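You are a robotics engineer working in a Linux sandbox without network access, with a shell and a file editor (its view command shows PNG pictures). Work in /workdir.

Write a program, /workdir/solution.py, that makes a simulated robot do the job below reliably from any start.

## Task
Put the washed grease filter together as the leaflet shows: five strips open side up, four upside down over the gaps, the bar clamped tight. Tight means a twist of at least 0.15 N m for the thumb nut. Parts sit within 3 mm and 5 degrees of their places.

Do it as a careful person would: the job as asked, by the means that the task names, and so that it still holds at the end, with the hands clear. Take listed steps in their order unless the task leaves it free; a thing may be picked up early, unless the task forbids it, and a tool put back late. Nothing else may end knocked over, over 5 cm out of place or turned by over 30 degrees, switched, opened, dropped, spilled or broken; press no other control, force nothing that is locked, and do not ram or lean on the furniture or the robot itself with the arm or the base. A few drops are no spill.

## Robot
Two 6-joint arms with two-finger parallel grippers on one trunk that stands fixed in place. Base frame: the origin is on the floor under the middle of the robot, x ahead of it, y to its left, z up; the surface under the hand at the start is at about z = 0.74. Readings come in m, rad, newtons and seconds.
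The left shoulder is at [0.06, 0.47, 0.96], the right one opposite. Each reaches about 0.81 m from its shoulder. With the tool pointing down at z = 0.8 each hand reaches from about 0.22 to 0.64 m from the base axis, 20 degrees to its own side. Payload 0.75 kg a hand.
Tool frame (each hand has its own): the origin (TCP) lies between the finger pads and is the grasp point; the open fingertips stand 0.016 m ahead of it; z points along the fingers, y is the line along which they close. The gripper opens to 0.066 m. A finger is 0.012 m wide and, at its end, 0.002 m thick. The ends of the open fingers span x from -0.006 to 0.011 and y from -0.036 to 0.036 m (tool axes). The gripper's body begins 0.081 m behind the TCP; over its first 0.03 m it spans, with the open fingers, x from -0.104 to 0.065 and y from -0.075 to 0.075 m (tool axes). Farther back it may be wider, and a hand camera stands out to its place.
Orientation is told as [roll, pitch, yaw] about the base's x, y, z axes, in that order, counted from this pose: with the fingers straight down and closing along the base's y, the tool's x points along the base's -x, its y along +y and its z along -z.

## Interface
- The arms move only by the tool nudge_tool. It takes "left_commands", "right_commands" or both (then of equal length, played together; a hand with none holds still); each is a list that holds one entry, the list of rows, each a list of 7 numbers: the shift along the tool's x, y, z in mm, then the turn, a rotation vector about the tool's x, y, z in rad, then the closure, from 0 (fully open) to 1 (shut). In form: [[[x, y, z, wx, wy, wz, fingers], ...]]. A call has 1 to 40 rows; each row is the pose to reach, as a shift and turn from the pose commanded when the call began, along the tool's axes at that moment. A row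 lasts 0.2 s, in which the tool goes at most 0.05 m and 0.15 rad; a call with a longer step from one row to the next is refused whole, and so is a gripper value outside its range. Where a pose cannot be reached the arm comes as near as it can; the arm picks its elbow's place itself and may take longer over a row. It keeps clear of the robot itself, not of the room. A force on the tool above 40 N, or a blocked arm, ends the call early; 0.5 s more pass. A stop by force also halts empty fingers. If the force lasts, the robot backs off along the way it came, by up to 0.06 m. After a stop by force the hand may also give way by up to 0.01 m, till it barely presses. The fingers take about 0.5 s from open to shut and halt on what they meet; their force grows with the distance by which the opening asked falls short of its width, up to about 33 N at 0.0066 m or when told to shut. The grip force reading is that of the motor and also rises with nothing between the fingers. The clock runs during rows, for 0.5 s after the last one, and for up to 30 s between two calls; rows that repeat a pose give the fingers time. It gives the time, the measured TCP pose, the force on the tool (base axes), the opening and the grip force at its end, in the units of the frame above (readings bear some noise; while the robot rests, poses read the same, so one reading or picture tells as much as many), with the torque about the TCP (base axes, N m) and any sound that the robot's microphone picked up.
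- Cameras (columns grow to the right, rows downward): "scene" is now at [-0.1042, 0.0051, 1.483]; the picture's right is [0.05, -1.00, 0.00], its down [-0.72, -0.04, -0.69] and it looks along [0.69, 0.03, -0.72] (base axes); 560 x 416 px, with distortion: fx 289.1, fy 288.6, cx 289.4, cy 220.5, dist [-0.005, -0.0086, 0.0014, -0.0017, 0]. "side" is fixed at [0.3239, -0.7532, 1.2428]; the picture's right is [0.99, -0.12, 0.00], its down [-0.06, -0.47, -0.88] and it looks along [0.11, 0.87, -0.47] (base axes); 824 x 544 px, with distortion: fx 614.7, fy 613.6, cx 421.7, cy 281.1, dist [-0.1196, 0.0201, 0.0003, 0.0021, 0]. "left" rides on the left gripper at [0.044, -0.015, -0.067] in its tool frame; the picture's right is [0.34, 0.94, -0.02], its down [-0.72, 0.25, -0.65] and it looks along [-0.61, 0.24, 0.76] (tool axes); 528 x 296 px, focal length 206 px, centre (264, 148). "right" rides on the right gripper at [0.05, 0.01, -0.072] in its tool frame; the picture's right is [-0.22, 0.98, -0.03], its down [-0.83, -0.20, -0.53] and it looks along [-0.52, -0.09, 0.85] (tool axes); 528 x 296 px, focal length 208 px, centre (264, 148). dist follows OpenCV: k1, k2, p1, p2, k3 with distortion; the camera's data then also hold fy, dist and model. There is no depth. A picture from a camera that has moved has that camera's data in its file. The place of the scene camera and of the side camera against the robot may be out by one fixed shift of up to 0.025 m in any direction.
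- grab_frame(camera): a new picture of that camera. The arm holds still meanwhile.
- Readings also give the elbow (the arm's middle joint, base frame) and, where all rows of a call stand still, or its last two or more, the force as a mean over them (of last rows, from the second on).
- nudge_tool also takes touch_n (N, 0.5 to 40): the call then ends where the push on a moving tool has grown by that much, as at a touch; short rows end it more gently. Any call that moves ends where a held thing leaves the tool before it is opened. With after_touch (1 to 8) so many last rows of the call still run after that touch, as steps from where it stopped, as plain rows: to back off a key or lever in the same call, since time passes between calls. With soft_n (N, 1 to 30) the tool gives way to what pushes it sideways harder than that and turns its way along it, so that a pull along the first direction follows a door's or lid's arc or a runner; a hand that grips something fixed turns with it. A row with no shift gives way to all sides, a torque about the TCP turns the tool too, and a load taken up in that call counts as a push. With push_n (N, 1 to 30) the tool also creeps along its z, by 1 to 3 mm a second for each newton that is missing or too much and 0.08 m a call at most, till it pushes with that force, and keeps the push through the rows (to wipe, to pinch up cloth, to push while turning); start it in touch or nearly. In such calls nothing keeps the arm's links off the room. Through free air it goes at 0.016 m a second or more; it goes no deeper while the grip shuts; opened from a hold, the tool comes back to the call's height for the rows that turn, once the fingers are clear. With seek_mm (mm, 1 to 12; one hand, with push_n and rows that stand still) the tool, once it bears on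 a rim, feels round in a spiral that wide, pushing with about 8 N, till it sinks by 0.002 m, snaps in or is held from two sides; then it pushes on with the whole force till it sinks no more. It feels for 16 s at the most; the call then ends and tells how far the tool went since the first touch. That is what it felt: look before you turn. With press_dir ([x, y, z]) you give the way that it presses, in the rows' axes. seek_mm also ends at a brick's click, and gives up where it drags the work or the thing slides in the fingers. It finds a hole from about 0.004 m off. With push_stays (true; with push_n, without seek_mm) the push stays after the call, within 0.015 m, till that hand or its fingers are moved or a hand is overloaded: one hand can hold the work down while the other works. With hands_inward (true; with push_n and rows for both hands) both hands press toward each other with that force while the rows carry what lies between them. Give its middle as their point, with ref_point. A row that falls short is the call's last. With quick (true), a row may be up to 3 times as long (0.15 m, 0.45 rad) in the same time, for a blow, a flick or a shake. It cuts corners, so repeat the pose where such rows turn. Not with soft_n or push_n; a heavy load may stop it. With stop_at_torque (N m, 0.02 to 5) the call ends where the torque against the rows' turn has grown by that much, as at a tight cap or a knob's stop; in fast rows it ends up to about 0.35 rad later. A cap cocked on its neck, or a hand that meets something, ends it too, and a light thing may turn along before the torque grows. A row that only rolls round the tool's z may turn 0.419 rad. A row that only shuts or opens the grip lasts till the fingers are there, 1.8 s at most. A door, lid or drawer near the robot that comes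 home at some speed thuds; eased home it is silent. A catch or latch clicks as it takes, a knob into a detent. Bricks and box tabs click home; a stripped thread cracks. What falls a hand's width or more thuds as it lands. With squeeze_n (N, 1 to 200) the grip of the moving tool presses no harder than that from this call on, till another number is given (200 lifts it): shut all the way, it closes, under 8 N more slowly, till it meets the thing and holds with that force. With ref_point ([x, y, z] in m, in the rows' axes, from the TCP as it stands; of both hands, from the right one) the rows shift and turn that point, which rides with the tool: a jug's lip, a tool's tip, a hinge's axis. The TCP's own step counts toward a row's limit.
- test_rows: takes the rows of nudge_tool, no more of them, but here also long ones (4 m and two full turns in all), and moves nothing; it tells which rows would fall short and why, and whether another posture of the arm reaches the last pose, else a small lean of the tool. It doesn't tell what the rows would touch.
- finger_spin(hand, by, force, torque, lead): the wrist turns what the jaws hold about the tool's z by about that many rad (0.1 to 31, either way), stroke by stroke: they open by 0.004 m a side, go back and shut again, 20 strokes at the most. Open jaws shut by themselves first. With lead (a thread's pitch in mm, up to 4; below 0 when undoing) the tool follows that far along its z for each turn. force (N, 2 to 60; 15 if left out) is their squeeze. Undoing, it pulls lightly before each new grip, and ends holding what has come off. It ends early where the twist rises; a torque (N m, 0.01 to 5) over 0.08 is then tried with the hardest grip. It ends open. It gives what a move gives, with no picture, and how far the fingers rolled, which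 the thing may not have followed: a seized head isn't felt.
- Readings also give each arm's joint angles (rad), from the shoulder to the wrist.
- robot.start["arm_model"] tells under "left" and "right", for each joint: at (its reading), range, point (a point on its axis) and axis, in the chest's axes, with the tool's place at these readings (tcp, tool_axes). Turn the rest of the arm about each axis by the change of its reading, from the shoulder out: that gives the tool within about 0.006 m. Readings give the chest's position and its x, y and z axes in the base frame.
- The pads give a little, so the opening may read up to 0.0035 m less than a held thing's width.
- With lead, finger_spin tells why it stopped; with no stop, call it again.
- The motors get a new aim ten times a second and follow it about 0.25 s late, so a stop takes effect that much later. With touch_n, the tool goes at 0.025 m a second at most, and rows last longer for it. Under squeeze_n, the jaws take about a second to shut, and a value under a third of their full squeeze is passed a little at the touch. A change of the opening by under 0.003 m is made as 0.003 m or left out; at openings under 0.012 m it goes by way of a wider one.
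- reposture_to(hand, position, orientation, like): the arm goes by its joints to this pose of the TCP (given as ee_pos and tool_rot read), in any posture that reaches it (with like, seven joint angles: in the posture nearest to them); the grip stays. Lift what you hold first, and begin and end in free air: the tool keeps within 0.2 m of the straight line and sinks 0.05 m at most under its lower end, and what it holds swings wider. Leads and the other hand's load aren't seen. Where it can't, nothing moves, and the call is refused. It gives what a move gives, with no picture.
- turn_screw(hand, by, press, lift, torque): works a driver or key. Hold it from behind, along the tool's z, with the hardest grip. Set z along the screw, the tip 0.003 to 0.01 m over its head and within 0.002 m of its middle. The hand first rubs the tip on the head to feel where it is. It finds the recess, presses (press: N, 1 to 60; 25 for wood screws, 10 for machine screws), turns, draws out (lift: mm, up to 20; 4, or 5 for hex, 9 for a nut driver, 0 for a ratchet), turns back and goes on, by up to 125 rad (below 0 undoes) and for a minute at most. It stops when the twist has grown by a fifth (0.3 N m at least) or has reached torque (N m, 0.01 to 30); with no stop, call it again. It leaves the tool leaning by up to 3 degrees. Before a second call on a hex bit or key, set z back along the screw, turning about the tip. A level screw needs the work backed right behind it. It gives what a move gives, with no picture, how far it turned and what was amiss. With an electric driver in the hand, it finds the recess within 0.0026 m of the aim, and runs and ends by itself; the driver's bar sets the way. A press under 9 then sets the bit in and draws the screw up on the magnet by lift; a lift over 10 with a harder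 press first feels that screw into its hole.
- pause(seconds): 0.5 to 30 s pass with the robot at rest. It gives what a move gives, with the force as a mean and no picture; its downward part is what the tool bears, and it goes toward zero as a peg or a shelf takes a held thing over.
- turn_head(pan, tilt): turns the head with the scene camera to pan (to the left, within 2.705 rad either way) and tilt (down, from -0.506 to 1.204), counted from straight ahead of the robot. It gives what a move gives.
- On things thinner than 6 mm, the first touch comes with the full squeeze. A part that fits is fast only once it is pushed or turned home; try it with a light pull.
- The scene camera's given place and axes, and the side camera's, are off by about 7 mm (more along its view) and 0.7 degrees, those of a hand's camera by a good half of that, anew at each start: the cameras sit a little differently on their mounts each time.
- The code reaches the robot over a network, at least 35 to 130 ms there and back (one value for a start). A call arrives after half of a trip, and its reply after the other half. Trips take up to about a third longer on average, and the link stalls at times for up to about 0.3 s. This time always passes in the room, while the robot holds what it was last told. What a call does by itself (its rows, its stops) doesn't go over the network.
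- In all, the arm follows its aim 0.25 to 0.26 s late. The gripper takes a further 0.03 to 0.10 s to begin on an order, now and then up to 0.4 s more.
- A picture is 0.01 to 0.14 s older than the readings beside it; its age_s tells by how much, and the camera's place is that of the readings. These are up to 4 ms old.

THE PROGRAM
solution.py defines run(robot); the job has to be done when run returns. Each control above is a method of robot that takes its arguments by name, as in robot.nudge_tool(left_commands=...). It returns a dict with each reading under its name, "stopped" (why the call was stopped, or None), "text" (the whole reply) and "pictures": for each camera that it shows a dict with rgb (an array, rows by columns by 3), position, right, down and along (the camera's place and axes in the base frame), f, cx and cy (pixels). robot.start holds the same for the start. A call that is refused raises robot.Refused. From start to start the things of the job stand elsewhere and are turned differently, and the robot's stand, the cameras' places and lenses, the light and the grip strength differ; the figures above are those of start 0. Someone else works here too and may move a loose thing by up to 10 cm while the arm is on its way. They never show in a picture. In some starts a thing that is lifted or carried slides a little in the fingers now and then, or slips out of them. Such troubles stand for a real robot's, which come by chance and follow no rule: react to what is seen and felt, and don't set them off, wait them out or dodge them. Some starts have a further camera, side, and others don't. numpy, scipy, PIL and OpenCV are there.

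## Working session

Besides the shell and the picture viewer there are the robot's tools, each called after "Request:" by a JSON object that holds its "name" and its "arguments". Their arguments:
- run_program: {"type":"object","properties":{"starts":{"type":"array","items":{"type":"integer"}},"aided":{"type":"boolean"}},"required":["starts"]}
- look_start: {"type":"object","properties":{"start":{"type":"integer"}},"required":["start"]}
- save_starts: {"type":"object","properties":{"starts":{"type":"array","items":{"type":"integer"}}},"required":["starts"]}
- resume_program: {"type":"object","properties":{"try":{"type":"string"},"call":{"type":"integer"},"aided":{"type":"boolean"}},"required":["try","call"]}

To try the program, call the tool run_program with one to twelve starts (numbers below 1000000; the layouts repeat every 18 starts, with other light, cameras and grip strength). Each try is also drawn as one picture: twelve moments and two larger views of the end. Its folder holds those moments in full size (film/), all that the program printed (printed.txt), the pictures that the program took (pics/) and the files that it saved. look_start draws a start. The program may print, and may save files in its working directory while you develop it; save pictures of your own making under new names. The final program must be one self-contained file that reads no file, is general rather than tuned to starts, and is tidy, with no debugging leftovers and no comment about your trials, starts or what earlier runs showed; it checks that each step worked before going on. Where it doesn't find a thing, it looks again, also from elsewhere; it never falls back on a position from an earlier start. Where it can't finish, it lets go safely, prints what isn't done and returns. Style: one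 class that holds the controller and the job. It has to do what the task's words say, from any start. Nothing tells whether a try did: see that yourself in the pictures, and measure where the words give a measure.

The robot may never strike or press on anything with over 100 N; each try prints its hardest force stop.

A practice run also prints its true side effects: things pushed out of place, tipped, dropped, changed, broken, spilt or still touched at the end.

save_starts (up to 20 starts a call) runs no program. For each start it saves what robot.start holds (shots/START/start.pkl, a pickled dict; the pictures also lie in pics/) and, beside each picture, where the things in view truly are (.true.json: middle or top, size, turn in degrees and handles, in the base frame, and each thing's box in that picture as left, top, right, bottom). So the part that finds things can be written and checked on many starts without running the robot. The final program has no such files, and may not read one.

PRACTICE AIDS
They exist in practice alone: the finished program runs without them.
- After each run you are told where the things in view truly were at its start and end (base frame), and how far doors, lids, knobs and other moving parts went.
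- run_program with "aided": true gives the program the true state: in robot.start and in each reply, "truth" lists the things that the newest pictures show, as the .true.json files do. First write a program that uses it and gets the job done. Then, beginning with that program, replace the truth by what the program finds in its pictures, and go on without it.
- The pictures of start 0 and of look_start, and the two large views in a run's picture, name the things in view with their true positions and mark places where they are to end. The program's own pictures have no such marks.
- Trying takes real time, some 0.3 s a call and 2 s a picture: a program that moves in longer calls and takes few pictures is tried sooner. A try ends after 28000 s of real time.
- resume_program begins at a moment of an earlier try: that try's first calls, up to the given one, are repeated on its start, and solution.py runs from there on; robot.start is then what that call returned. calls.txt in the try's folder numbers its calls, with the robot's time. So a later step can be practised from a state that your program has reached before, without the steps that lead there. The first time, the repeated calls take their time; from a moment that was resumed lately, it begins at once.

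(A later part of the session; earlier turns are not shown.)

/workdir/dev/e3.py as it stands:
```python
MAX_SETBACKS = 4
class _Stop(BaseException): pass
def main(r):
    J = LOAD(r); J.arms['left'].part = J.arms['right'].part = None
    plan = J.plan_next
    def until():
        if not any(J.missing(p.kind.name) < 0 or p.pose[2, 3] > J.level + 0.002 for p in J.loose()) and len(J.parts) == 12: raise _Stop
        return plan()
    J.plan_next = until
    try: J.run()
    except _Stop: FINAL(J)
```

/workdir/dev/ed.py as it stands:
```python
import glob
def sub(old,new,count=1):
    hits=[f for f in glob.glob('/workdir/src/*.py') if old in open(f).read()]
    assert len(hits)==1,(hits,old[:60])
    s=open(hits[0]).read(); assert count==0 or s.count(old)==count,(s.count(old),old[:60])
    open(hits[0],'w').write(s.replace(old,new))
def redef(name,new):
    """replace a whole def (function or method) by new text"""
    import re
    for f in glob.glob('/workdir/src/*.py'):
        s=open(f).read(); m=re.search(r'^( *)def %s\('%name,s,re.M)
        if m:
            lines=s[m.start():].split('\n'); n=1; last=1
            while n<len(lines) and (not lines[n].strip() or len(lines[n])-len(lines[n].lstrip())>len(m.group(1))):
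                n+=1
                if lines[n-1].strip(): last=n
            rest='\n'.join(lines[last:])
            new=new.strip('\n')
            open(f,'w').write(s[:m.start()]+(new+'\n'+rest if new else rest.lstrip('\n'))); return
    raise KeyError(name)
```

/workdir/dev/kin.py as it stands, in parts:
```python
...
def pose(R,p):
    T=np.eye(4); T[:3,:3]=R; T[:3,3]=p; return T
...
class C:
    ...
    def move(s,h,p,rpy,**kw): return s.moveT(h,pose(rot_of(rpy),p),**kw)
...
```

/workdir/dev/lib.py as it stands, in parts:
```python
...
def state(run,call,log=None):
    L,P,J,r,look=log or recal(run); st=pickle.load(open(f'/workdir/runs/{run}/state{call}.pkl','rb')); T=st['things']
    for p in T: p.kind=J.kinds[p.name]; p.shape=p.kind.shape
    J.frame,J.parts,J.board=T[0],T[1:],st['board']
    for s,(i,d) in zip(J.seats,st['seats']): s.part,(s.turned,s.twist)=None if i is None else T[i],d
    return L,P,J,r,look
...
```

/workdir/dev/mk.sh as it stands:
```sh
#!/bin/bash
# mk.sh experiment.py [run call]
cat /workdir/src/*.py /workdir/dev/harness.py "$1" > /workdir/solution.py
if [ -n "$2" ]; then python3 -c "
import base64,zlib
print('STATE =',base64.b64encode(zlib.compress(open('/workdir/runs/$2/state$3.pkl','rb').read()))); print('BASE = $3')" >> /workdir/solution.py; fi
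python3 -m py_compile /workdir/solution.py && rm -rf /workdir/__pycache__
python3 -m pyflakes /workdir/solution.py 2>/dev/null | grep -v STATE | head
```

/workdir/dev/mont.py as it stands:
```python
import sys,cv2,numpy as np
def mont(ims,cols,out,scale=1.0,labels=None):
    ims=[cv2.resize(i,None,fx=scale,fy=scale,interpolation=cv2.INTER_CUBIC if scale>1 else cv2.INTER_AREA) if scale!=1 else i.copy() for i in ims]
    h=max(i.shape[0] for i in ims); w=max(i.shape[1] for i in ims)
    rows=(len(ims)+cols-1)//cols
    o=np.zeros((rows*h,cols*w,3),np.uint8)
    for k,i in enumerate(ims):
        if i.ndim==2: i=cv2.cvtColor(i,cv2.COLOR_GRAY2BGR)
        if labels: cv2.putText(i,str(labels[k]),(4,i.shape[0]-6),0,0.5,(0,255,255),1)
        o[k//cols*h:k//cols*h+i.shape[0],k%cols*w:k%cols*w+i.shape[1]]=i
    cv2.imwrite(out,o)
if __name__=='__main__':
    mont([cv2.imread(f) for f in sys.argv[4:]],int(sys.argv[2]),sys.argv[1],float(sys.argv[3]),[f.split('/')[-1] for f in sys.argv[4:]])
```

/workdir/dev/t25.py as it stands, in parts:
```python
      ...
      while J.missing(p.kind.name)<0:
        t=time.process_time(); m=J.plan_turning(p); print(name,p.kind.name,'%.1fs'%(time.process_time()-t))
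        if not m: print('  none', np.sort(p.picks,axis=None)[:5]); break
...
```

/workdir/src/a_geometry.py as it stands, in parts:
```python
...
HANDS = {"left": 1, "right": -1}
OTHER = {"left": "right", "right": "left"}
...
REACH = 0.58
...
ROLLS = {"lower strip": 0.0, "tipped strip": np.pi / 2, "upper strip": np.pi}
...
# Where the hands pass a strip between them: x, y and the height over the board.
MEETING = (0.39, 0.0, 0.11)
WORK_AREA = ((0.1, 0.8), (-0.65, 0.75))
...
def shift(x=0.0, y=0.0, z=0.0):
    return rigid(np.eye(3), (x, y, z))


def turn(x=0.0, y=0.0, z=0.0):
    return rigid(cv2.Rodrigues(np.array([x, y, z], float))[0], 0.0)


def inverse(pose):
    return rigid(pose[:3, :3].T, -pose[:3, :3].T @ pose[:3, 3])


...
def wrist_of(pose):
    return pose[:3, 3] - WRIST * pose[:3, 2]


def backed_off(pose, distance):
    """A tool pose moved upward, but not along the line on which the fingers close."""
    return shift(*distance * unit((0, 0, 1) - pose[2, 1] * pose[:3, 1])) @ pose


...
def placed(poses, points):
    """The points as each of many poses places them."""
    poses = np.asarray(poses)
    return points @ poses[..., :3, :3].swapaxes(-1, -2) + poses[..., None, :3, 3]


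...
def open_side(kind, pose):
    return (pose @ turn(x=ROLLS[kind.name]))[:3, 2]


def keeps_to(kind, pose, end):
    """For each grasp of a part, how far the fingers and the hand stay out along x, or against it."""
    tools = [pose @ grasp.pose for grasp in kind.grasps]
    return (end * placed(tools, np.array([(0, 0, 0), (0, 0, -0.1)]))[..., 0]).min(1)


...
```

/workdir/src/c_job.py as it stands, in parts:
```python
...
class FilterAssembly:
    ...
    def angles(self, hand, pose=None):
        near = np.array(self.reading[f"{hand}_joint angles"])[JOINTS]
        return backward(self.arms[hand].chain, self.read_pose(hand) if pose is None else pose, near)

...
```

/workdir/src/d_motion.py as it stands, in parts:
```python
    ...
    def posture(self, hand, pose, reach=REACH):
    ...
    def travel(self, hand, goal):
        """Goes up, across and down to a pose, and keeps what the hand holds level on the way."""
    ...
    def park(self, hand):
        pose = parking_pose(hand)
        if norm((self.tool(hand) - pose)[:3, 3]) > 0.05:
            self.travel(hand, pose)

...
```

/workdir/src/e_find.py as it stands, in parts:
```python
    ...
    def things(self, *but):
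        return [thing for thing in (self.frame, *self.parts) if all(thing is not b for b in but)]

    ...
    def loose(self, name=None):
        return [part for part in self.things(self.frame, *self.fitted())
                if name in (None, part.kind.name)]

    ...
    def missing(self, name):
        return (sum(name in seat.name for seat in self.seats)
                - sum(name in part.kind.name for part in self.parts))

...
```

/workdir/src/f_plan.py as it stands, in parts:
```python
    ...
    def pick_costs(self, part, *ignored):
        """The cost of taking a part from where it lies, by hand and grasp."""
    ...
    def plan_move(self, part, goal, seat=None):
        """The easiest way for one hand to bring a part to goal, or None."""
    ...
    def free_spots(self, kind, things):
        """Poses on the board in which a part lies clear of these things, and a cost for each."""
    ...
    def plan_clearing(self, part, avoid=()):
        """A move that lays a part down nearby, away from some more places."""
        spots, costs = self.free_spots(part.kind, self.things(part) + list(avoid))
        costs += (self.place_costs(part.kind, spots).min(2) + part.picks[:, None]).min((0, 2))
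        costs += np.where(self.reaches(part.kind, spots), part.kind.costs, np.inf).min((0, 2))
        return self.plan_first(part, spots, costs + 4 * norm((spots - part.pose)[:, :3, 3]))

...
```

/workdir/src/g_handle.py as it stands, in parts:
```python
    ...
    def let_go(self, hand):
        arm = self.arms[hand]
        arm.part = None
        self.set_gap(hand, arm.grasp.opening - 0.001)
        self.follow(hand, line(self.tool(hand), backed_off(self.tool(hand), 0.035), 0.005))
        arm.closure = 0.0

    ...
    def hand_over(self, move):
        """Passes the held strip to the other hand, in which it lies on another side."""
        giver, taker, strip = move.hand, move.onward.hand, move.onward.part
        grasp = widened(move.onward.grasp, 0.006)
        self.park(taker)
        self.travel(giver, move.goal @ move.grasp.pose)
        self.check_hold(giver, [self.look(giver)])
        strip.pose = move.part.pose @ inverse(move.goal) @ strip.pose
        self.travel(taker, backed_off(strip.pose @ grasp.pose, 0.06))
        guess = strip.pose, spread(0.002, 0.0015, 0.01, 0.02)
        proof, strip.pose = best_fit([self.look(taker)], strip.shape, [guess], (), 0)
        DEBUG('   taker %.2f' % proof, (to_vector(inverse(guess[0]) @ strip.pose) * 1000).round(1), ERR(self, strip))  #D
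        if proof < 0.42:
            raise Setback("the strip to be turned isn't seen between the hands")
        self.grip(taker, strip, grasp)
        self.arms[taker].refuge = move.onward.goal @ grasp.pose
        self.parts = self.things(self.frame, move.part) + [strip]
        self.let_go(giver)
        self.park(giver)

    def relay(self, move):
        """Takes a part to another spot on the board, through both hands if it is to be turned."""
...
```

```bash
cd /workdir/dev && export OMP_NUM_THREADS=1; cat t25.py; python3 - <<'E'
from ed import *
redef('plan_turning','''
    def can_come_in(self, hand, pose):
        """Whether a hand that leans far gets from above to a pose, with room left in its wrist."""
        way = [self.posture(hand, backed_off(pose, distance)) for distance in (0, 0.06)]
        rolls = [np.inf if angles is None else angles[5] for angles in way]
        return np.abs(rolls).max() < 2.75 and np.ptp(rolls) < 1.5

    def plan_taking(self, hand, kind, pose, apart):
        """A move that takes a strip from the other hand with one of some grasps and lays it down."""
        strip = Record(kind=kind, shape=kind.shape, pose=pose, relays=0)
        fine = [far and min(grasp.width, grasp.depth) > 0.01
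                and np.allclose(grasp.pose, grasp.approach)
                and self.can_come_in(hand, pose @ grasp.pose)
                for grasp, far in zip(kind.grasps, apart)]
        fine = np.outer([name == hand for name in HANDS], fine)
        strip.picks = np.where(fine, self.pick_costs(strip), np.inf)
        return self.plan_clearing(strip)

    def plan_turning(self, part):
        """For a strip that lies on a wrong side, a move that rolls it a quarter turn: it passes
        from one hand to the other while both lean inward, and the second lays it down."""
        if self.missing(part.kind.name) >= 0:
            return None
        tipped = self.kinds["tipped strip"]
        kind = self.kinds[max(ROLLS, key=self.missing)] if part.kind is tipped else tipped
        meeting, picks = shift(z=self.level) @ shift(*MEETING), self.pick_costs(part)
        sides, moves = np.array([[1], [-1]]), []
        for side, end, *flips in itertools.product((1, -1), (1, -1), (0, np.pi), (0, np.pi)):
            given, taken = (
                meeting @ turn(x=lean * np.pi / 4) @ turn(z=flip) @ shift(*-k.shape.bounds.mean(0))
                for k, lean, flip in zip((part.kind, kind), (-side, side), flips))
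            if open_side(part.kind, given) @ open_side(kind, taken) < 0:
                continue
            apart = keeps_to(part.kind, inverse(meeting) @ given, end) > 0.022
            apart &= [grasp.depth > 0.01 for grasp in part.kind.grasps]
            part.picks = np.where((sides == side) & apart, picks, np.inf)
            if move := self.plan_move(part, given):
                end = np.sign((move.goal @ move.grasp.pose - meeting)[0, 3])
                apart = keeps_to(kind, inverse(meeting) @ taken, -end) > 0.04
                move.onward = self.plan_taking(OTHER[move.hand], kind, taken, apart)
                moves += [move] * bool(move.onward)
        part.picks = picks
        return min(moves, key=lambda move: move.cost + 0.5 * move.onward.cost, default=None)
''')
sub('''        self.park(taker)
        self.travel(giver, move.goal''','''        self.mishaps.append(wrist_of(strip.pose @ grasp.pose))
        self.park(taker)
        self.travel(giver, move.goal''')
sub('''        self.let_go(giver)
        self.park(giver)
''','''        self.let_go(giver)
        self.park(giver)
        self.mishaps.pop()
''')
E
cat > t34.py <<'E'
from lib import *
L,P,J,r,look=state('032_start17',770); J.reading=L[770]
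p=J.loose('lower strip')[0]; base=p.pose.copy(); rng=np.random.default_rng(0)
for name,want in (('lower strip','upper strip'),('tipped strip','upper strip'),('tipped strip','lower strip'),('upper strip','lower strip')):
  for k in range(6):
    p.kind=J.kinds[name]; p.shape=p.kind.shape
    spots,_=J.free_spots(p.kind,J.things(p)); p.pose=base if k==0 else spots[rng.integers(len(spots))]@turn(z=np.pi*(k%2))
    J.missing=lambda n:-1 if n==name else 1 if n==want else 0
    t=time.process_time(); m=J.plan_turning(p); s='%s>%s %s %.1fs'%(name[0],want[0],p.pose[:2,3],time.process_time()-t)
    if m:
        o=m.onward; g=o.part.pose@o.grasp.pose
        print(s,m.hand,'%.1f %.1f'%(m.cost,o.cost),m.grasp.lean,o.grasp.lean,J.posture(m.hand,m.goal@m.grasp.pose)[3:],J.posture(o.hand,g)[3:],J.posture(o.hand,backed_off(g,.06))[3:], J.posture(m.hand,backed_off(m.goal@m.grasp.pose,.035)))
    else: print(s,None)
E
python3 t34.py
```

```text
from lib import *
import lib; lib.DEBUG=lambda *a,**k:None
for name in sys.argv[1:]:
    J,V,T=case(name); S=V[:26]; J.refind_frame(S); J.review(best_views(S,J.frame.shape,J.frame.pose,5)); J.find_parts(S,J.loose())
    for p in J.loose():
      while J.missing(p.kind.name)<0:
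        t=time.process_time(); m=J.plan_turning(p); print(name,p.kind.name,'%.1fs'%(time.process_time()-t))
        if not m: print('  none', np.sort(p.picks,axis=None)[:5]); break
        for a,pose in ((m,m.goal),(m.onward,m.onward.part.pose)): print('  ',a.hand,a.part.kind.name,'cost %.1f lean %.2f'%(a.cost,a.grasp.lean),(pose@a.grasp.pose)[:3,3]*1000,J.posture(a.hand,pose@a.grasp.pose),a.goal[:3,3])
        q=m.onward.part; q.pose=m.onward.goal; J.parts=J.things(J.frame,p)+[q]; p=q
l>u [ 0.35 -0.26] 1.5s None
l>u [0.51 0.37] 0.7s left 0.9 2.9 0 0 [ 1.1   0.58 -0.05] [0.96 0.72 0.05] [0.93 0.79 0.05] [ 0.77  0.45  1.75  1.06  0.62 -0.03]
l>u [0.52 0.27] 0.8s left 0.9 2.9 0 0 [ 1.1   0.58 -0.05] [0.96 0.72 0.05] [0.93 0.79 0.05] [ 0.77  0.45  1.75  1.06  0.62 -0.03]
l>u [0.48 0.22] 1.2s left 0.8 2.9 0 0 [ 1.1   0.58 -0.05] [0.96 0.72 0.05] [0.93 0.79 0.05] [ 0.77  0.45  1.75  1.06  0.62 -0.03]
l>u [0.6  0.09] 0.6s None
l>u [0.57 0.13] 0.5s left 1.0 2.9 -0.16 0 [ 1.23  0.36 -0.14] [0.96 0.72 0.05] [0.93 0.79 0.05] [ 0.83  0.39  1.86  1.16  0.4  -0.1 ]
t>u [ 0.35 -0.26] 0.9s right 0.9 2.6 0 0 [ 1.1   0.59 -0.05] [0.96 0.72 0.05] [0.93 0.79 0.05] [ 0.76  0.44  1.76  1.06  0.63 -0.03]
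t>u [ 0.39 -0.29] 0.9s right 0.9 2.6 0 0 [ 1.1   0.59 -0.05] [0.96 0.72 0.05] [0.93 0.79 0.05] [ 0.76  0.44  1.76  1.06  0.63 -0.03]
t>u [ 0.47 -0.28] 0.9s right 1.0 2.6 0 0 [ 1.1   0.59 -0.05] [0.96 0.72 0.05] [0.93 0.79 0.05] [ 0.76  0.44  1.76  1.06  0.63 -0.03]
t>u [ 0.54 -0.3 ] 1.1s right 0.9 2.6 0 0 [ 1.1   0.59 -0.05] [0.96 0.72 0.05] [0.93 0.79 0.05] [ 0.76  0.44  1.76  1.06  0.63 -0.03]
t>u [ 0.53 -0.22] 0.7s None
t>u [0.47 0.36] 0.9s left 1.0 2.8 0 0 [ 1.1   0.59 -0.05] [0.96 0.71 0.05] [0.93 0.79 0.05] [ 0.76  0.44  1.76  1.06  0.63 -0.03]
t>l [ 0.35 -0.26] 3.1s right 0.9 2.6 0 0 [ 1.1   0.59 -0.05] [0.96 0.72 0.05] [0.93 0.79 0.05] [ 0.76  0.44  1.76  1.06  0.63 -0.03]
t>l [0.37 0.28] 2.9s left 0.9 2.8 0 0 [ 1.1   0.59 -0.05] [0.96 0.71 0.05] [0.93 0.79 0.05] [ 0.76  0.44  1.76  1.06  0.63 -0.03]
t>l [0.43 0.4 ] 2.0s left 1.0 2.8 0 0 [ 1.1   0.59 -0.05] [0.96 0.71 0.05] [0.93 0.79 0.05] [ 0.76  0.44  1.76  1.06  0.63 -0.03]
t>l [0.52 0.21] 2.0s left 0.9 2.8 0 0 [ 1.1   0.59 -0.05] [0.96 0.71 0.05] [0.93 0.79 0.05] [ 0.76  0.44  1.76  1.06  0.63 -0.03]
t>l [0.46 0.26] 2.0s left 1.0 2.8 0 0 [ 1.1   0.59 -0.05] [0.96 0.71 0.05] [0.93 0.79 0.05] [ 0.76  0.44  1.76  1.06  0.63 -0.03]
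t>l [0.59 0.43] 2.0s left 0.9 2.8 0 0 [ 1.1   0.59 -0.05] [0.96 0.71 0.05] [0.93 0.79 0.05] [ 0.76  0.44  1.76  1.06  0.63 -0.03]
u>l [ 0.35 -0.26] 0.7s None
u>l [0.46 0.32] 0.6s left 0.9 2.9 0 0 [ 1.1   0.58 -0.05] [0.96 0.72 0.05] [0.93 0.79 0.05] [ 0.77  0.45  1.75  1.06  0.62 -0.03]
u>l [0.52 0.27] 0.6s left 0.9 2.9 0 0 [ 1.1   0.58 -0.05] [0.96 0.72 0.05] [0.93 0.79 0.05] [ 0.77  0.45  1.75  1.06  0.62 -0.03]
u>l [0.52 0.23] 0.7s left 0.9 2.9 0 0 [ 1.1   0.58 -0.05] [0.96 0.72 0.05] [0.93 0.79 0.05] [ 0.77  0.45  1.75  1.06  0.62 -0.03]
u>l [0.46 0.24] 0.7s left 0.9 2.9 0 0 [ 1.1   0.58 -0.05] [0.96 0.72 0.05] [0.93 0.79 0.05] [ 0.77  0.45  1.75  1.06  0.62 -0.03]
u>l [0.56 0.41] 0.7s left 0.9 2.9 0 0 [ 1.1   0.58 -0.05] [0.96 0.72 0.05] [0.93 0.79 0.05] [ 0.77  0.45  1.75  1.06  0.62 -0.03]
```

```bash
cd /workdir/dev && export OMP_NUM_THREADS=1; python3 - <<'E'
from ed import *
sub('MEETING = (0.39, 0.0, 0.11)','MEETING = (0.44, 0.0, 0.11)')
E
sed -i 's/range(6)/range(9)/' t34.py; python3 t34.py | cut -c1-110
```

```text
l>u [ 0.35 -0.26] 1.4s None
l>u [0.51 0.37] 0.7s left 0.9 2.7 0 0 [1.   0.68 0.03] [0.87 0.83 0.14] [0.86 0.9  0.11] [0.69 0.55 1.57 0.98 
l>u [0.52 0.27] 0.7s left 0.9 2.7 0 0 [1.   0.68 0.03] [0.87 0.83 0.14] [0.86 0.9  0.11] [0.69 0.55 1.57 0.98 
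l>u [0.48 0.22] 1.1s left 0.9 2.7 0 0 [1.   0.68 0.03] [0.87 0.83 0.14] [0.86 0.9  0.11] [0.69 0.55 1.57 0.98 
l>u [0.6  0.09] 0.5s None
l>u [0.57 0.13] 0.4s left 1.0 2.7 -0.16 0 [ 1.08  0.45 -0.03] [0.87 0.83 0.14] [0.86 0.9  0.11] [ 0.74  0.48  
l>u [ 0.41 -0.29] 0.8s right 0.9 2.5 0 0 [1.   0.68 0.03] [0.87 0.83 0.14] [0.86 0.9  0.11] [0.69 0.55 1.57 0.
l>u [ 0.49 -0.28] 0.9s right 0.8 2.5 0 0 [1.   0.68 0.03] [0.87 0.83 0.14] [0.86 0.9  0.11] [0.69 0.55 1.57 0.
l>u [ 0.37 -0.31] 0.9s right 0.8 2.5 0 0 [1.   0.68 0.03] [0.87 0.83 0.14] [0.86 0.9  0.11] [0.69 0.55 1.57 0.
t>u [ 0.35 -0.26] 1.0s right 0.9 2.5 0 0 [0.99 0.68 0.03] [0.87 0.83 0.14] [0.87 0.89 0.11] [0.69 0.54 1.58 0.
t>u [ 0.53 -0.22] 1.0s right 0.8 2.5 0 0 [0.99 0.68 0.03] [0.87 0.83 0.14] [0.87 0.89 0.11] [0.69 0.54 1.58 0.
t>u [0.47 0.36] 0.9s left 0.8 2.7 0 0 [0.99 0.68 0.03] [0.87 0.83 0.14] [0.87 0.89 0.11] [0.69 0.54 1.58 0.97 
t>u [0.37 0.28] 1.1s left 1.0 2.7 0 0 [0.99 0.68 0.03] [0.87 0.83 0.14] [0.87 0.89 0.11] [0.69 0.54 1.58 0.97 
t>u [0.43 0.4 ] 0.8s left 0.8 2.7 0 0 [0.99 0.68 0.03] [0.87 0.83 0.14] [0.87 0.89 0.11] [0.69 0.54 1.58 0.97 
t>u [0.52 0.21] 0.8s left 1.0 2.7 0 0 [0.99 0.68 0.03] [0.87 0.83 0.14] [0.87 0.89 0.11] [0.69 0.54 1.58 0.97 
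t>u [0.46 0.26] 0.8s left 0.9 2.7 0 0 [0.99 0.68 0.03] [0.87 0.83 0.14] [0.87 0.89 0.11] [0.69 0.54 1.58 0.97 
t>u [0.59 0.43] 1.2s left 1.0 2.7 0 0 [0.99 0.68 0.03] [0.87 0.83 0.14] [0.87 0.89 0.11] [0.69 0.54 1.58 0.97 
t>u [0.37 0.32] 0.9s left 0.9 2.7 0 0 [0.99 0.68 0.03] [0.87 0.83 0.14] [0.87 0.89 0.11] [0.69 0.54 1.58 0.97 
t>l [ 0.35 -0.26] 4.3s right 0.9 2.5 0 0 [0.99 0.68 0.03] [0.87 0.83 0.14] [0.87 0.89 0.11] [0.69 0.54 1.58 0.
t>l [0.52 0.27] 1.6s left 0.9 2.7 0 0 [0.99 0.68 0.03] [0.87 0.83 0.14] [0.87 0.89 0.11] [0.69 0.54 1.58 0.97 
t>l [0.54 0.23] 1.7s left 3.5 2.7 0 0 [0.99 0.68 0.03] [0.87 0.83 0.14] [0.87 0.89 0.11] [0.69 0.54 1.58 0.97 
t>l [0.48 0.24] 2.2s left 0.9 2.7 0 0 [0.99 0.68 0.03] [0.87 0.83 0.14] [0.87 0.89 0.11] [0.69 0.54 1.58 0.97 
t>l [0.55 0.41] 2.6s left 0.9 2.7 0 0 [0.99 0.68 0.03] [0.87 0.83 0.14] [0.87 0.89 0.11] [0.69 0.54 1.58 0.97 
t>l [0.6  0.09] 0.0s None
t>l [0.45 0.36] 2.4s left 1.0 2.7 0 0 [0.99 0.68 0.03] [0.87 0.83 0.14] [0.87 0.89 0.11] [0.69 0.54 1.58 0.97 
t>l [0.54 0.29] 2.0s left 0.8 2.7 0 0 [0.99 0.68 0.03] [0.87 0.83 0.14] [0.87 0.89 0.11] [0.69 0.54 1.58 0.97 
t>l [ 0.52 -0.32] 2.4s right 0.8 2.5 0 0 [0.99 0.68 0.03] [0.87 0.83 0.14] [0.87 0.89 0.11] [0.69 0.54 1.58 0.
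u>l [ 0.35 -0.26] 0.7s None
u>l [0.53 0.17] 0.7s left 0.9 2.8 0 0 [1.   0.68 0.03] [0.87 0.83 0.14] [0.86 0.9  0.11] [0.69 0.55 1.57 0.98 
u>l [0.49 0.37] 0.6s left 0.8 2.8 0 0 [1.   0.68 0.03] [0.87 0.83 0.14] [0.86 0.9  0.11] [0.69 0.55 1.57 0.98 
u>l [0.5  0.23] 0.7s left 0.9 2.8 0 0 [1.   0.68 0.03] [0.87 0.83 0.14] [0.86 0.9  0.11] [0.69 0.55 1.57 0.98 
u>l [ 0.45 -0.29] 0.7s right 0.9 2.6 0 0 [1.   0.68 0.03] [0.87 0.83 0.14] [0.86 0.9  0.11] [0.69 0.55 1.57 0.
u>l [0.5  0.33] 0.6s left 0.8 2.8 0 0 [1.   0.68 0.03] [0.87 0.83 0.14] [0.86 0.9  0.11] [0.69 0.55 1.57 0.98 
u>l [0.37 0.32] 0.7s left 0.9 2.8 0 0 [1.   0.68 0.03] [0.87 0.83 0.14] [0.86 0.9  0.11] [0.69 0.55 1.57 0.98 
u>l [0.52 0.37] 0.7s left 0.8 2.8 0 0 [1.   0.68 0.03] [0.87 0.83 0.14] [0.86 0.9  0.11] [0.69 0.55 1.57 0.98 
u>l [ 0.53 -0.22] 0.7s right 0.9 2.6 0 0 [1.   0.68 0.03] [0.87 0.83 0.14] [0.86 0.9  0.11] [0.69 0.55 1.57 0.
```

```bash
cd /workdir/dev && export OMP_NUM_THREADS=1; cat > t35.py <<'E'
from lib import *
L,P,J,r,look=state('032_start17',770); J.reading=L[770]
p=J.loose('lower strip')[0]
pt=J.plan_taking
def f(hand,kind,pose,apart):
    print(hand,apart.sum())
    for g,far in zip(kind.grasps,apart):
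        if far and g.depth>0.01 and np.allclose(g.pose,g.approach) and abs(g.lean)<0.4:
            G=pose@g.pose; print('  ',G[:3,3],g.lean,posture(J.arms[hand].chain,G,REACH,0),J.posture(hand,G) is not None,J.posture(hand,backed_off(G,.06)))
    return pt(hand,kind,pose,apart)
J.plan_taking=f
J.plan_turning(p)
E
python3 t35.py | head -30
```

```text
left 20
   [0.4  0.01 0.87] -0.32 None False None
   [0.4  0.01 0.87] 0 None False None
   [0.39 0.01 0.86] 0.16 None False None
   [0.39 0.01 0.86] 0.32 None False None
left 20
   [0.4  0.01 0.87] -0.32 None False None
   [0.4  0.01 0.87] 0 None False None
   [0.39 0.01 0.86] 0.16 None False None
   [0.39 0.01 0.86] 0.32 None False None
left 20
   [0.4  0.01 0.87] -0.32 None False None
   [0.4  0.01 0.87] 0 None False None
   [0.39 0.01 0.86] 0.16 None False None
   [0.39 0.01 0.86] 0.32 None False None
left 20
   [0.4  0.01 0.87] -0.32 None False None
   [0.4  0.01 0.87] 0 None False None
   [0.39 0.01 0.86] 0.16 None False None
   [0.39 0.01 0.86] 0.32 None False None
```

```bash
cd /workdir/dev && export OMP_NUM_THREADS=1; python3 - <<'E'
from ed import *
redef('keeps_to','''
def keeps_to(grasps, pose, end):
    """For grasps of a part, how far the fingers and the hand stay out along x, or against it."""
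    tools = [pose @ grasp.pose for grasp in grasps]
    return (end * placed(tools, np.array([(0, 0, 0), (0, 0, -0.1)]))[..., 0]).min(1)
''')
sub('keeps_to(part.kind, inverse(meeting) @ given, end)','keeps_to(part.kind.grasps, inverse(meeting) @ given, end)')
sub('''                apart = keeps_to(kind, inverse(meeting) @ taken, -end) > 0.04
''','''                apart = (keeps_to([move.grasp], inverse(meeting) @ move.goal, end)
                         + keeps_to(kind.grasps, inverse(meeting) @ taken, -end)) > 0.062
''')
sub('MEETING = (0.44, 0.0, 0.11)','MEETING = (0.43, 0.0, 0.11)')
E
python3 t34.py | cut -c1-90; cd ..; bash dev/mk.sh dev/e3.py 032_start17 770
```

```text
l>u [ 0.35 -0.26] 1.8s right 0.9 2.6 0 0 [0.91 0.77 0.1 ] [ 1.04  0.64 -0.01] [0.99 0.71 0
l>u [0.51 0.37] 0.9s left 0.9 2.8 0 0 [1.01 0.66 0.01] [0.89 0.81 0.12] [0.88 0.87 0.09] [
l>u [0.52 0.27] 0.8s left 0.9 2.8 0 0 [1.01 0.66 0.01] [0.89 0.81 0.12] [0.88 0.87 0.09] [
l>u [0.48 0.22] 0.9s left 0.9 2.8 0 0 [1.01 0.66 0.01] [0.89 0.81 0.12] [0.88 0.87 0.09] [
l>u [0.6  0.09] 0.6s left 4.7 2.8 0 0 [0.95 0.76 0.04] [ 1.04  0.64 -0.01] [0.99 0.71 0.01
l>u [0.57 0.13] 0.5s left 1.0 2.8 -0.16 0 [ 1.1   0.43 -0.05] [0.89 0.81 0.12] [0.88 0.87 
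l>u [ 0.41 -0.29] 0.9s right 0.9 2.5 0 0 [1.02 0.66 0.01] [0.89 0.81 0.12] [0.88 0.87 0.09
l>u [ 0.49 -0.28] 1.5s right 0.8 2.5 0 0 [1.02 0.66 0.01] [0.89 0.81 0.12] [0.88 0.87 0.09
l>u [ 0.37 -0.31] 1.0s right 0.8 2.5 0 0 [1.02 0.66 0.01] [0.89 0.81 0.12] [0.88 0.87 0.09
t>u [ 0.35 -0.26] 1.0s right 0.9 2.5 0 0 [0.91 0.78 0.09] [ 1.04  0.63 -0.01] [0.99 0.71 0
t>u [ 0.53 -0.22] 0.9s right 0.8 2.5 0 0 [1.01 0.66 0.01] [0.89 0.8  0.12] [0.88 0.87 0.1 
t>u [0.47 0.36] 0.9s left 0.8 2.8 0 0 [1.01 0.66 0.01] [0.89 0.8  0.12] [0.88 0.87 0.1 ] [
t>u [0.37 0.28] 1.4s left 0.9 2.8 0 0 [0.91 0.78 0.09] [ 1.04  0.63 -0.01] [0.99 0.71 0.  
t>u [0.43 0.4 ] 1.0s left 0.8 2.8 0 0 [0.91 0.78 0.09] [ 1.04  0.63 -0.01] [0.99 0.71 0.  
t>u [0.52 0.21] 0.9s left 0.9 2.8 0 0 [0.91 0.78 0.09] [ 1.04  0.63 -0.01] [0.99 0.71 0.  
t>u [0.46 0.26] 1.0s left 0.9 2.8 0 0 [0.91 0.78 0.09] [ 1.04  0.63 -0.01] [0.99 0.71 0.  
t>u [0.59 0.43] 1.1s left 1.0 2.8 0 0 [1.01 0.66 0.01] [0.89 0.8  0.12] [0.88 0.87 0.1 ] [
t>u [0.37 0.32] 1.1s left 0.9 2.8 0 0 [0.91 0.78 0.09] [ 1.04  0.63 -0.01] [0.99 0.71 0.  
t>l [ 0.35 -0.26] 3.9s right 0.9 2.5 0 0 [0.91 0.78 0.09] [ 1.04  0.63 -0.01] [0.99 0.71 0
t>l [0.52 0.27] 1.7s left 0.9 2.8 0 0 [0.91 0.78 0.09] [ 1.04  0.63 -0.01] [0.99 0.71 0.  
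t>l [0.54 0.23] 2.1s left 1.1 2.8 0 0 [0.91 0.78 0.09] [ 1.04  0.63 -0.01] [0.99 0.71 0.  
t>l [0.48 0.24] 2.4s left 0.9 2.8 0 0 [1.01 0.66 0.01] [0.89 0.8  0.12] [0.88 0.87 0.1 ] [
t>l [0.55 0.41] 2.3s left 0.9 2.8 0 0 [0.91 0.78 0.09] [ 1.04  0.63 -0.01] [0.99 0.71 0.  
t>l [0.6  0.09] 0.0s None
t>l [0.45 0.36] 2.5s left 1.0 2.8 0 0 [0.91 0.78 0.09] [ 1.04  0.63 -0.01] [0.99 0.71 0.  
t>l [0.54 0.29] 1.6s left 0.8 2.8 0 0 [0.91 0.78 0.09] [ 1.04  0.63 -0.01] [0.99 0.71 0.  
t>l [ 0.52 -0.32] 2.6s right 0.8 2.5 0 0 [0.91 0.78 0.09] [ 1.04  0.63 -0.01] [0.99 0.71 0
u>l [ 0.35 -0.26] 1.0s right 0.9 2.5 0 0 [0.91 0.77 0.1 ] [ 1.04  0.64 -0.01] [0.99 0.71 0
u>l [0.53 0.17] 0.8s left 0.9 2.8 0 0 [0.91 0.77 0.1 ] [ 1.04  0.64 -0.01] [0.99 0.71 0.01
u>l [0.49 0.37] 0.7s left 0.8 2.8 0 0 [0.91 0.77 0.1 ] [ 1.04  0.64 -0.01] [0.99 0.71 0.01
u>l [0.5  0.23] 0.7s left 0.9 2.8 0 0 [0.91 0.77 0.1 ] [ 1.04  0.64 -0.01] [0.99 0.71 0.01
u>l [ 0.45 -0.29] 0.7s right 0.9 2.5 0 0 [0.91 0.77 0.1 ] [ 1.04  0.64 -0.01] [0.99 0.71 0
u>l [0.5  0.33] 0.7s left 0.8 2.8 0 0 [0.91 0.77 0.1 ] [ 1.04  0.64 -0.01] [0.99 0.71 0.01
u>l [0.37 0.32] 0.8s left 0.9 2.8 0 0 [0.91 0.77 0.1 ] [ 1.04  0.64 -0.01] [0.99 0.71 0.01
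u>l [0.52 0.37] 0.7s left 0.8 2.8 0 0 [0.91 0.77 0.1 ] [ 1.04  0.64 -0.01] [0.99 0.71 0.01
u>l [ 0.53 -0.22] 0.8s right 0.9 2.5 0 0 [0.91 0.77 0.1 ] [ 1.04  0.64 -0.01] [0.99 0.71 0
```

Request:
{"name": "resume_program", "arguments": {"try": "032_start17", "call": 770, "aided": true}}

```text
start 17: the program ran to its end; ended at 1793 s after 238 calls; force stops 0; side effects: none; picture: runs/037_start17/film.png
truly, at the start (base frame, m): filter frame middle [0.516, 0.057, 0.765], turned -105.0 degrees; baffle strip middle [0.529, 0.238, 0.751], turned 81.0 degrees; baffle strip middle [0.54, 0.295, 0.751], turned 86.0 degrees; baffle strip middle [0.537, 0.347, 0.751], turned 81.0 degrees; baffle strip middle [0.52, 0.419, 0.751], turned 92.0 degrees; baffle strip middle [0.607, 0.476, 0.751], turned 17.0 degrees; baffle strip middle [0.513, -0.101, 0.751], turned -101.0 degrees; baffle strip middle [0.519, -0.159, 0.751], turned -98.0 degrees; baffle strip middle [0.482, -0.249, 0.751], turned -89.0 degrees; baffle strip middle [0.498, -0.31, 0.751], turned -100.0 degrees; clamp bar middle [0.4, 0.069, 0.756], turned 77.0 degrees; thumb nut middle [0.387, 0.442, 0.751], turned 5.0 degrees; thumb nut middle [0.341, 0.03, 0.751], turned -15.0 degrees; filter parts board middle [0.486, 0.069, 0.738], turned -93.0 degrees
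truly, at the end (base frame, m): filter frame middle [0.439, -0.062, 0.765], turned -104.0 degrees; baffle strip middle [0.451, -0.018, 0.754], turned 75.0 degrees; baffle strip middle [0.439, -0.062, 0.754], turned 76.0 degrees; baffle strip middle [0.428, -0.105, 0.754], turned 75.0 degrees; baffle strip middle [0.462, 0.026, 0.754], turned 76.0 degrees; baffle strip middle [0.417, -0.149, 0.754], turned -104.0 degrees; baffle strip middle [0.433, -0.085, 0.761], turned 76.0 degrees; baffle strip middle [0.496, 0.119, 0.751], turned 76.0 degrees; baffle strip middle [0.422, -0.128, 0.761], turned -105.0 degrees; baffle strip middle [0.445, -0.041, 0.761], turned -105.0 degrees; clamp bar middle [0.389, 0.219, 0.756], turned 75.0 degrees; thumb nut middle [0.387, 0.442, 0.751], turned 5.0 degrees; thumb nut middle [0.341, 0.03, 0.751], turned -15.0 degrees; filter parts board middle [0.486, 0.069, 0.738], turned -93.0 degrees; leaflet middle [0.778, 0.014, 0.865], turned -98.0 degrees
8 err [ 0.4 -0.7  0.1] tilt 0/0
   l 0.76 err [-0.4  1.6 -0.8] tilt 0/0
MOVE lower strip right cost 0.9 lean 0.00 [-27.   0.   4.] [0.43 0.01] call 64
   found err [-0.3  0.6 -0.7] tilt 0/0 0.78 0.78 moved 1.0
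   settle 2 [-1.2 -0.4 -0.6]
   down [-0.6  1.1 -0.4]
   gap 27.5 of 28.7 29.9
   hold 0.75 [  1.2  -0.5   1.1 -26.2 -44.8 -15.8] err [-0.6  1.5 -3. ] tilt 46/44
   taker 0.74 [ 2.9 -2.9  0.8 -2.   2.2 47.9] err [ 1.1 -0.  -0.4] tilt 44/44
   settle 2 [ 0.1 -0.8 -1.2]
   down [ 1.4 -0.5  0.3]
   gap 12.8 of 14.7 30.1
   hold 0.68 [ -1.2   1.5   2.8 -93.   22.2  12.1] err [ 1.8 -3.8 -5.9] tilt 5/76
MOVE tipped strip left cost 0.9 lean 0.00 [-27.   0.  14.] [ 0.43 -0.01] call 97
   found err [ 0.2 -4.2 -0.6] tilt 3/0 0.53 0.42 moved 9.6
Setback: the tipped strip isn't where it was
   at call 101
   refind [0.57 0.57 0.33 0.23 0.25 0.28 0.25]
   seated 0.87 [-0.3  1.   0.6  2.3  0.9  0.9] TRUE [-0.8 -0.5 18. ]
   seated 0.89 [-0.   1.   0.6  1.   0.1  0.4] TRUE [-1.3 -0.1 18. ]
   seated 0.87 [-0.5  1.2  0.3  1.5  0.1 -2.2] TRUE [-0.6 -0.4 18. ]
stock
   n 0.74 err [ 3.  -0.  -1.3] tilt 0/0
   b 0.74 err [ 1.2 -0.6 -0.7] tilt 0/0
   n 0.69 err [ 0.5 -0.6  0.1] tilt 0/0
   l 0.68 err [ 1.9 -0.4 -0.6] tilt 0/0
MOVE lower strip left cost 0.9 lean 0.00 [-27.   0.   4.] [ 0.43 -0.01] call 164
   found err [ 2.4  0.3 -0.7] tilt 0/0 0.79 0.79 moved 0.8
   settle 2 [ 1.3 -0.  -0.7]
   down [-0.8  0.2  1. ]
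   gap 27.5 of 28.7 29.9
   hold 0.76 [ -0.   -0.8   0.3   3.3 -11.6   0.2] err [ 2.4 -0.1  0.3] tilt 45/44
   taker 0.90 [  2.7  -0.3   0.1   0.   -0.2 -14.7] err [-0.3  0.1  0.5] tilt 45/44
   settle 4 [ 0.4 -0.4  2.4]
   down [ 0.7 -0.9  1.4]
   gap 14.1 of 14.7 29.8
   hold 0.95 [-0.   0.4  0.8  2.5 19.5 -3.5] err [0.2 0.8 1.5] tilt 1/89
MOVE tipped strip right cost 0.9 lean 0.00 [-27.   0.  14.] [0.43 0.01] call 199
   found err [ 0.8 -0.4 -1.7] tilt 0/90 0.75 0.67 moved 4.4
   settle 5 [-0.7 -0.1  4.2]
   down [-0.7  1.2  2.9]
   gap 13.1 of 14.7 30.2
   hold 0.87 [-0.  -0.9 -1.  32.5 -3.9  1.1] err [ 0.2  1.3 -1.2] tilt 43/132
   taker 0.85 [ 1.1  0.2  0.3 -0.4 -2.2 -4.5] err [ 1.3  1.6 -1.1] tilt 47/131
   settle 3 [-0.7  1.4 -1.6]
   down [ 0.8 -1.1 -1.5]
   gap 27.8 of 28.7 30.1
   hold 0.88 [ -1.5  -0.    2.4  38.3 -56.9   3.3] err [ 0.6 -0.6 -4.2] tilt 4/177
FINAL [-0.8 -0.5 18. ] [-1.3 -0.1 18. ] [-0.6 -0.4 18. ] [-45.6 -0.4 18. ] [258.9 120.2 13. ] [182. 118.3  8. ] [-54.3 118.3  8. ] twists [0. 0.]
calls 239 rss 330 real 473 cpu 122 robot 1793
```

```bash
cd /workdir/dev && export OMP_NUM_THREADS=1; cat mkcases.py t18.py t23.py; ls ../cases | tr '\n' ' '; grep -n -E "Setback|at call|UNSEAT|^MOVE|stock|^   [lut] 0" ../runs/032_start47/printed.txt | tail -75 | cut -c1-120
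```

```text
from lib import *
import re,t17
for f in sorted(sum((glob.glob('/workdir/runs/%s*/printed.txt'%a) for a in sys.argv[1:]),[])):
    txt=open(f).read(); run=f.split('/')[-2]
    if not os.path.exists(f'/workdir/runs/{run}/cal.pkl'): continue
    L,P,J,r,look=recal(run)
    S=[(int(m[2]),m[1]) for m in re.finditer(r'Setback: (.*)\n   at call (\d+)',txt)]
    M=[int(m[1])-1 for m in re.finditer(r'(?:MOVE|SCREW).*call (\d+)',txt)]
    marks=sorted([k for k,_ in S]+M+[len(L)]); rep=0
    for k,why in [(0,'start')]+S:
        drop='INJECTED' in why or 'left the tool' in why
        rep=0 if drop or not k else rep+1
        if rep>1 or (k and not os.path.exists(f'/workdir/runs/{run}/state{k}.pkl')): continue
        end=min(m for m in marks if m>k); ps=[p for p in pics(P,k+1,end) if p['cam']!='scene']
        if not k: ps=ps[20:]
        if len(ps)<24: continue
        T=t17.tr(L,ps[0]['i'],end+1)
        pickle.dump(dict(run=run,call=k or M[0],first=not k,start=L[0],ps=[dict(cam=p['cam'],o=p['o']) for p in ps],T=T),open('/workdir/cases/%s_%04d%s.pkl'%(run.replace('start',''),k,'d' if drop else 's' if k else 'f'),'wb'))
from lib import *
import lib; lib.DEBUG=lambda *a,**k:None
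def one(name):
    J,V,T=case(name); t=time.process_time(); S=V[:26]
    J.refind_frame(S); J.review(best_views(S,J.frame.shape,J.frame.pose,5)); before=J.loose()
    J.find_parts(S,before); out=judge(J,T)
    return '%s %.0fs min %.2f %s'%(name,time.process_time()-t,min([p.proof for p in J.loose()]+[1]),'; '.join(out))
if __name__=='__main__':
    from multiprocessing import Pool
    names=sorted({os.path.basename(f)[:-4] for a in sys.argv[1:] for f in glob.glob('/workdir/cases/'+a+'*')})
    for s in Pool(2).imap(one,names): print(s,flush=True)
from lib import *
import lib; lib.DEBUG=lambda *a,**k:None
def one(name):
    J,V,T=case(name); t=time.process_time(); S=V[:int(os.environ.get('N',26))]
    J.refind_frame(S); J.review(best_views(S,J.frame.shape,J.frame.pose,5)); before=J.loose()
    J.find_parts(S,before); out=judge(J,T); s='%s %.0fs %s\n'%(name,time.process_time()-t,'; '.join(out))
    TT=[q for q in centres(J,T) if all(norm(middle(p)-q['centre'])>0.007+0.02*norm(middle(p)-middle(J.frame)) or abs(tilt_of(p)-q['tilt'])>10 for p in J.parts)]
    J.parts=J.things(J.frame,*J.doubtful())
    for q in TT:
        s+='  true %s %s in frame %s\n'%(q['name'],q['tilt'],(apply(inverse(J.frame.pose),q['centre'])*1000).round())
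        c=[p for p in J.found if p.kind.name[-3:]==q['name'][-3:]]; c.sort(key=lambda p:norm(middle(p)-q['centre'])*1000+abs(tilt_of(p)-q['tilt'])*0.3)
        for p in c[:3]+sorted([p for p in c if norm(middle(p)-q['centre'])<0.03],key=lambda p:-p.proof)[:3]:
            near=best_views(S,p.shape,p.pose,4)
            s+='     %s %.2f raw %.2f way %.2f op %.2f e%s %.0f rest %d over %d\n'%(p.kind.name[0],p.proof,support(near,p.shape,p.pose,J.around(p)),right_way_up(S,p),opacity(S,p,[J.frame]+J.fitted()),((middle(p)-q['centre'])*1000).round(),tilt_of(p),J.rests(p),J.overlaps(p))
    return s
if __name__=='__main__':
    from multiprocessing import Pool
    for s in Pool(2).imap(one,sys.argv[1:]): print(s,flush=True,end='')
019_10_0000f.pkl 019_10_0189s.pkl 019_10_0722d.pkl 019_13_0000f.pkl 019_13_0125d.pkl 019_15_0000f.pkl 019_15_0243s.pkl 019_2_0000f.pkl 019_2_0265s.pkl 019_2_0786d.pkl 019_2_0912s.pkl 019_3_0000f.pkl 019_3_0528s.pkl 019_4_0000f.pkl 019_4_0260s.pkl 019_5_0000f.pkl 019_5_0282d.pkl 019_5_0349s.pkl 019_7_0000f.pkl 019_7_0179s.pkl 019_8_0000f.pkl 019_8_0158s.pkl 022_0_0000f.pkl 022_0_0178s.pkl 022_11_0000f.pkl 022_12_0000f.pkl 022_14_0000f.pkl 022_14_0149s.pkl 022_15_0000f.pkl 022_15_0124s.pkl 022_16_0000f.pkl 022_16_0224s.pkl 022_17_0000f.pkl 022_17_0186d.pkl 022_17_0563d.pkl 022_17_0677s.pkl 022_2_0000f.pkl 022_2_0180s.pkl 022_5_0000f.pkl 022_5_0854s.pkl 022_6_0000f.pkl 022_6_0129s.pkl 022_7_0000f.pkl 022_7_0281d.pkl 022_7_0744d.pkl 022_7_0875s.pkl 022_9_0000f.pkl 022_9_0177d.pkl 022_9_1006s.pkl 023_19_0000f.pkl 023_21_0000f.pkl 023_21_0191d.pkl 023_21_0990s.pkl 023_22_0000f.pkl 023_22_0505d.pkl 023_24_0000f.pkl 023_24_0387s.pkl 023_26_0000f.pkl 023_26_0217s.pkl 023_28_0000f.pkl 023_28_0182s.pkl 023_31_0000f.pkl 023_32_0000f.pkl 023_32_0444s.pkl 023_34_0000f.pkl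 023_34_0328s.pkl 023_36_0000f.pkl 023_36_0151s.pkl 023_7_0000f.pkl 023_7_0263d.pkl 023_7_0544s.pkl 027_0_0000f.pkl 027_0_0444d.pkl 027_0_0523d.pkl 027_0_0603d.pkl 027_0_0665s.pkl 027_10_0000f.pkl 027_10_0366d.pkl 027_10_0463d.pkl 027_10_0542d.pkl 027_10_0641d.pkl 027_10_0718s.pkl 027_10_0802d.pkl 027_10_0947s.pkl 027_11_0000f.pkl 027_11_0182d.pkl 027_11_0343d.pkl 027_11_0417s.pkl 027_12_0000f.pkl 027_12_0178s.pkl 027_12_0330d.pkl 027_12_0434d.pkl 027_12_0534d.pkl 027_12_0612d.pkl 027_12_0690s.pkl 027_13_0000f.pkl 027_13_0310d.pkl 027_13_0387s.pkl 027_14_0000f.pkl 027_14_0432d.pkl 027_14_0516d.pkl 027_14_0599d.pkl 027_14_0710d.pkl 027_14_0788d.pkl 027_14_0866d.pkl 027_14_0944d.pkl 027_14_1021d.pkl 027_14_1100d.pkl 027_14_1450d.pkl 027_17_0000f.pkl 027_17_0313d.pkl 027_17_0388d.pkl 027_17_0521d.pkl 027_17_0596d.pkl 027_17_0671d.pkl 027_17_0781d.pkl 027_17_0962d.pkl 027_17_1074s.pkl 027_2_0000f.pkl 027_2_0186d.pkl 027_2_0323d.pkl 027_2_0396s.pkl 027_2_0681d.pkl 027_2_0793s.pkl 027_3_0000f.pkl 027_3_0317d.pkl 027_3_0432d.pkl 027_3_0602d.pkl 027_3_0790d.pkl 027_3_0869d.pkl 027_3_0952d.pkl 027_3_1062d.pkl 027_3_1139s.pkl 027_3_1394d.pkl 027_3_1480s.pkl 027_3_1703d.pkl 027_3_1784d.pkl 027_5_0000f.pkl 027_5_0320d.pkl 027_5_0573d.pkl 027_5_0649d.pkl 027_5_0730d.pkl 027_5_0862d.pkl 027_5_1266d.pkl 027_8_0000f.pkl 027_8_0136s.pkl 027_8_0247d.pkl 027_8_0329d.pkl 027_8_0781d.pkl 027_8_1178s.pkl 027_9_0000f.pkl 027_9_0486d.pkl 027_9_0564d.pkl 027_9_1004d.pkl 027_9_1079d.pkl 199:stock
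200:   u 0.92 err [ 1.5  1.3 -1.6] tilt 0/180
203:   u 0.88 err [ 2.5  0.9 -1.8] tilt 0/180
205:   u 0.85 err [ 1.3  0.8 -1.4] tilt 0/180
206:   l 0.65 err [ 0.5  0.2 15.7] tilt 3/180
207:   u 0.61 err [ 0.  17.7  8.6] tilt 30/0
208:restock
209:   u 0.92 err [ 1.5  1.3 -1.6] tilt 0/180
211:   u 0.90 err [ 1.5  0.9 -1.6] tilt 0/180
213:   u 0.88 err [ 2.5  0.9 -1.8] tilt 0/180
215:   l 0.69 err [ 3.8 19.  -0.2] tilt 1/0
216:   u 0.59 err [1.7 2.9 1.5] tilt 23/90
217:MOVE upper strip left cost 1.0 lean 0.00 [0. 0. 5.] [0.53 0.25] call 582
219:Setback: the upper strip isn't where it was
220:   at call 586
226:stock
228:   u 0.91 err [ 1.5  1.3 -1.8] tilt 0/180
229:   u 0.89 err [ 2.4  0.8 -1.9] tilt 0/180
232:   u 0.85 err [ 1.4  0.8 -1.6] tilt 0/180
233:   l 0.61 err [ 0.6  0.6 15.6] tilt 2/180
234:   u 0.59 err [ 0.2 17.7  8.7] tilt 29/0
235:restock
237:   u 0.91 err [ 1.5  1.3 -1.8] tilt 0/180
238:   u 0.91 err [ 1.4  0.8 -1.7] tilt 0/180
239:   u 0.89 err [ 2.4  0.8 -1.9] tilt 0/180
242:   l 0.63 err [ 0.3 20.1 -3.9] tilt 0/0
243:   u 0.61 err [ 0.1 17.8  8.5] tilt 29/0
244:MOVE upper strip left cost 4.4 lean 0.00 [0. 0. 5.] [0.53 0.25] call 660
246:Setback: the upper strip isn't where it was
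247:   at call 664
253:stock
255:   u 0.91 err [ 1.5  1.5 -1.9] tilt 0/180
258:   u 0.86 err [ 2.3  1.  -2.2] tilt 0/180
259:   u 0.82 err [ 1.5  1.1 -1.8] tilt 0/180
260:   l 0.65 err [ 0.7  0.8 15.3] tilt 2/180
261:   t 0.64 err [ 1.  -2.4 -1.3] tilt 8/90
262:restock
263:   u 0.91 err [ 1.4  0.8 -1.9] tilt 0/180
265:   u 0.91 err [ 1.5  1.5 -1.9] tilt 0/180
268:   u 0.86 err [ 2.3  1.  -2.2] tilt 0/180
269:   l 0.66 err [ 2.4 18.9 -4. ] tilt 0/0
270:   t 0.66 err [ -3.2 -22.6   3.1] tilt 0/0
271:MOVE tipped strip left cost 1.0 lean 0.00 [29.  0. 16.] [ 0.39 -0.01] call 738
273:Setback: the tipped strip isn't where it was
274:   at call 742
280:stock
281:   u 0.91 err [ 1.5  1.2 -1.9] tilt 0/180
284:   u 0.88 err [ 2.4  0.7 -2.1] tilt 0/180
285:   u 0.87 err [ 1.5  0.8 -1.9] tilt 0/180
287:   l 0.65 err [ 0.9 19.3 -0.4] tilt 1/0
288:   t 0.66 err [ 1.  -2.8 -1.4] tilt 9/90
289:restock
290:   u 0.91 err [ 1.5  1.2 -1.9] tilt 0/180
291:   u 0.91 err [ 1.6  0.8 -1.9] tilt 0/180
294:   u 0.88 err [ 2.4  0.7 -2.1] tilt 0/180
296:   l 0.64 err [ 0.7 20.2 -3.9] tilt 0/0
297:   u 0.58 err [ -0.3 -14.1  -0.9] tilt 43/90
298:MOVE upper strip right cost 4.5 lean 0.00 [15.  0.  9.] [ 0.29 -0.15] call 815
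302:Setback: the fingers didn't get down round the upper strip
303:   at call 826
309:stock
311:   u 0.91 err [ 1.   1.2 -2. ] tilt 0/180
313:   u 0.87 err [ 2.1  0.7 -2. ] tilt 0/180
315:   u 0.68 err [ 0.7  0.9 -2. ] tilt 0/180
316:   l 0.66 err [ 2.2  9.  13.5] tilt 28/90
317:   l 0.64 err [ 0.2  1.2 13.9] tilt 1/180
318:restock
320:   u 0.91 err [ 1.   1.2 -2. ] tilt 0/180
322:   u 0.87 err [ 2.1  0.7 -2. ] tilt 0/180
324:   u 0.86 err [ 0.3  1.  -1. ] tilt 0/180
325:   l 0.66 err [ 0.5  1.  13.5] tilt 1/180
326:   u 0.64 err [2.1 3.1 1.6] tilt 24/90
327:MOVE upper strip left cost 1.1 lean 0.00 [0. 0. 5.] [0.53 0.25] call 901
329:Setback: the upper strip isn't where it was
330:   at call 905
```

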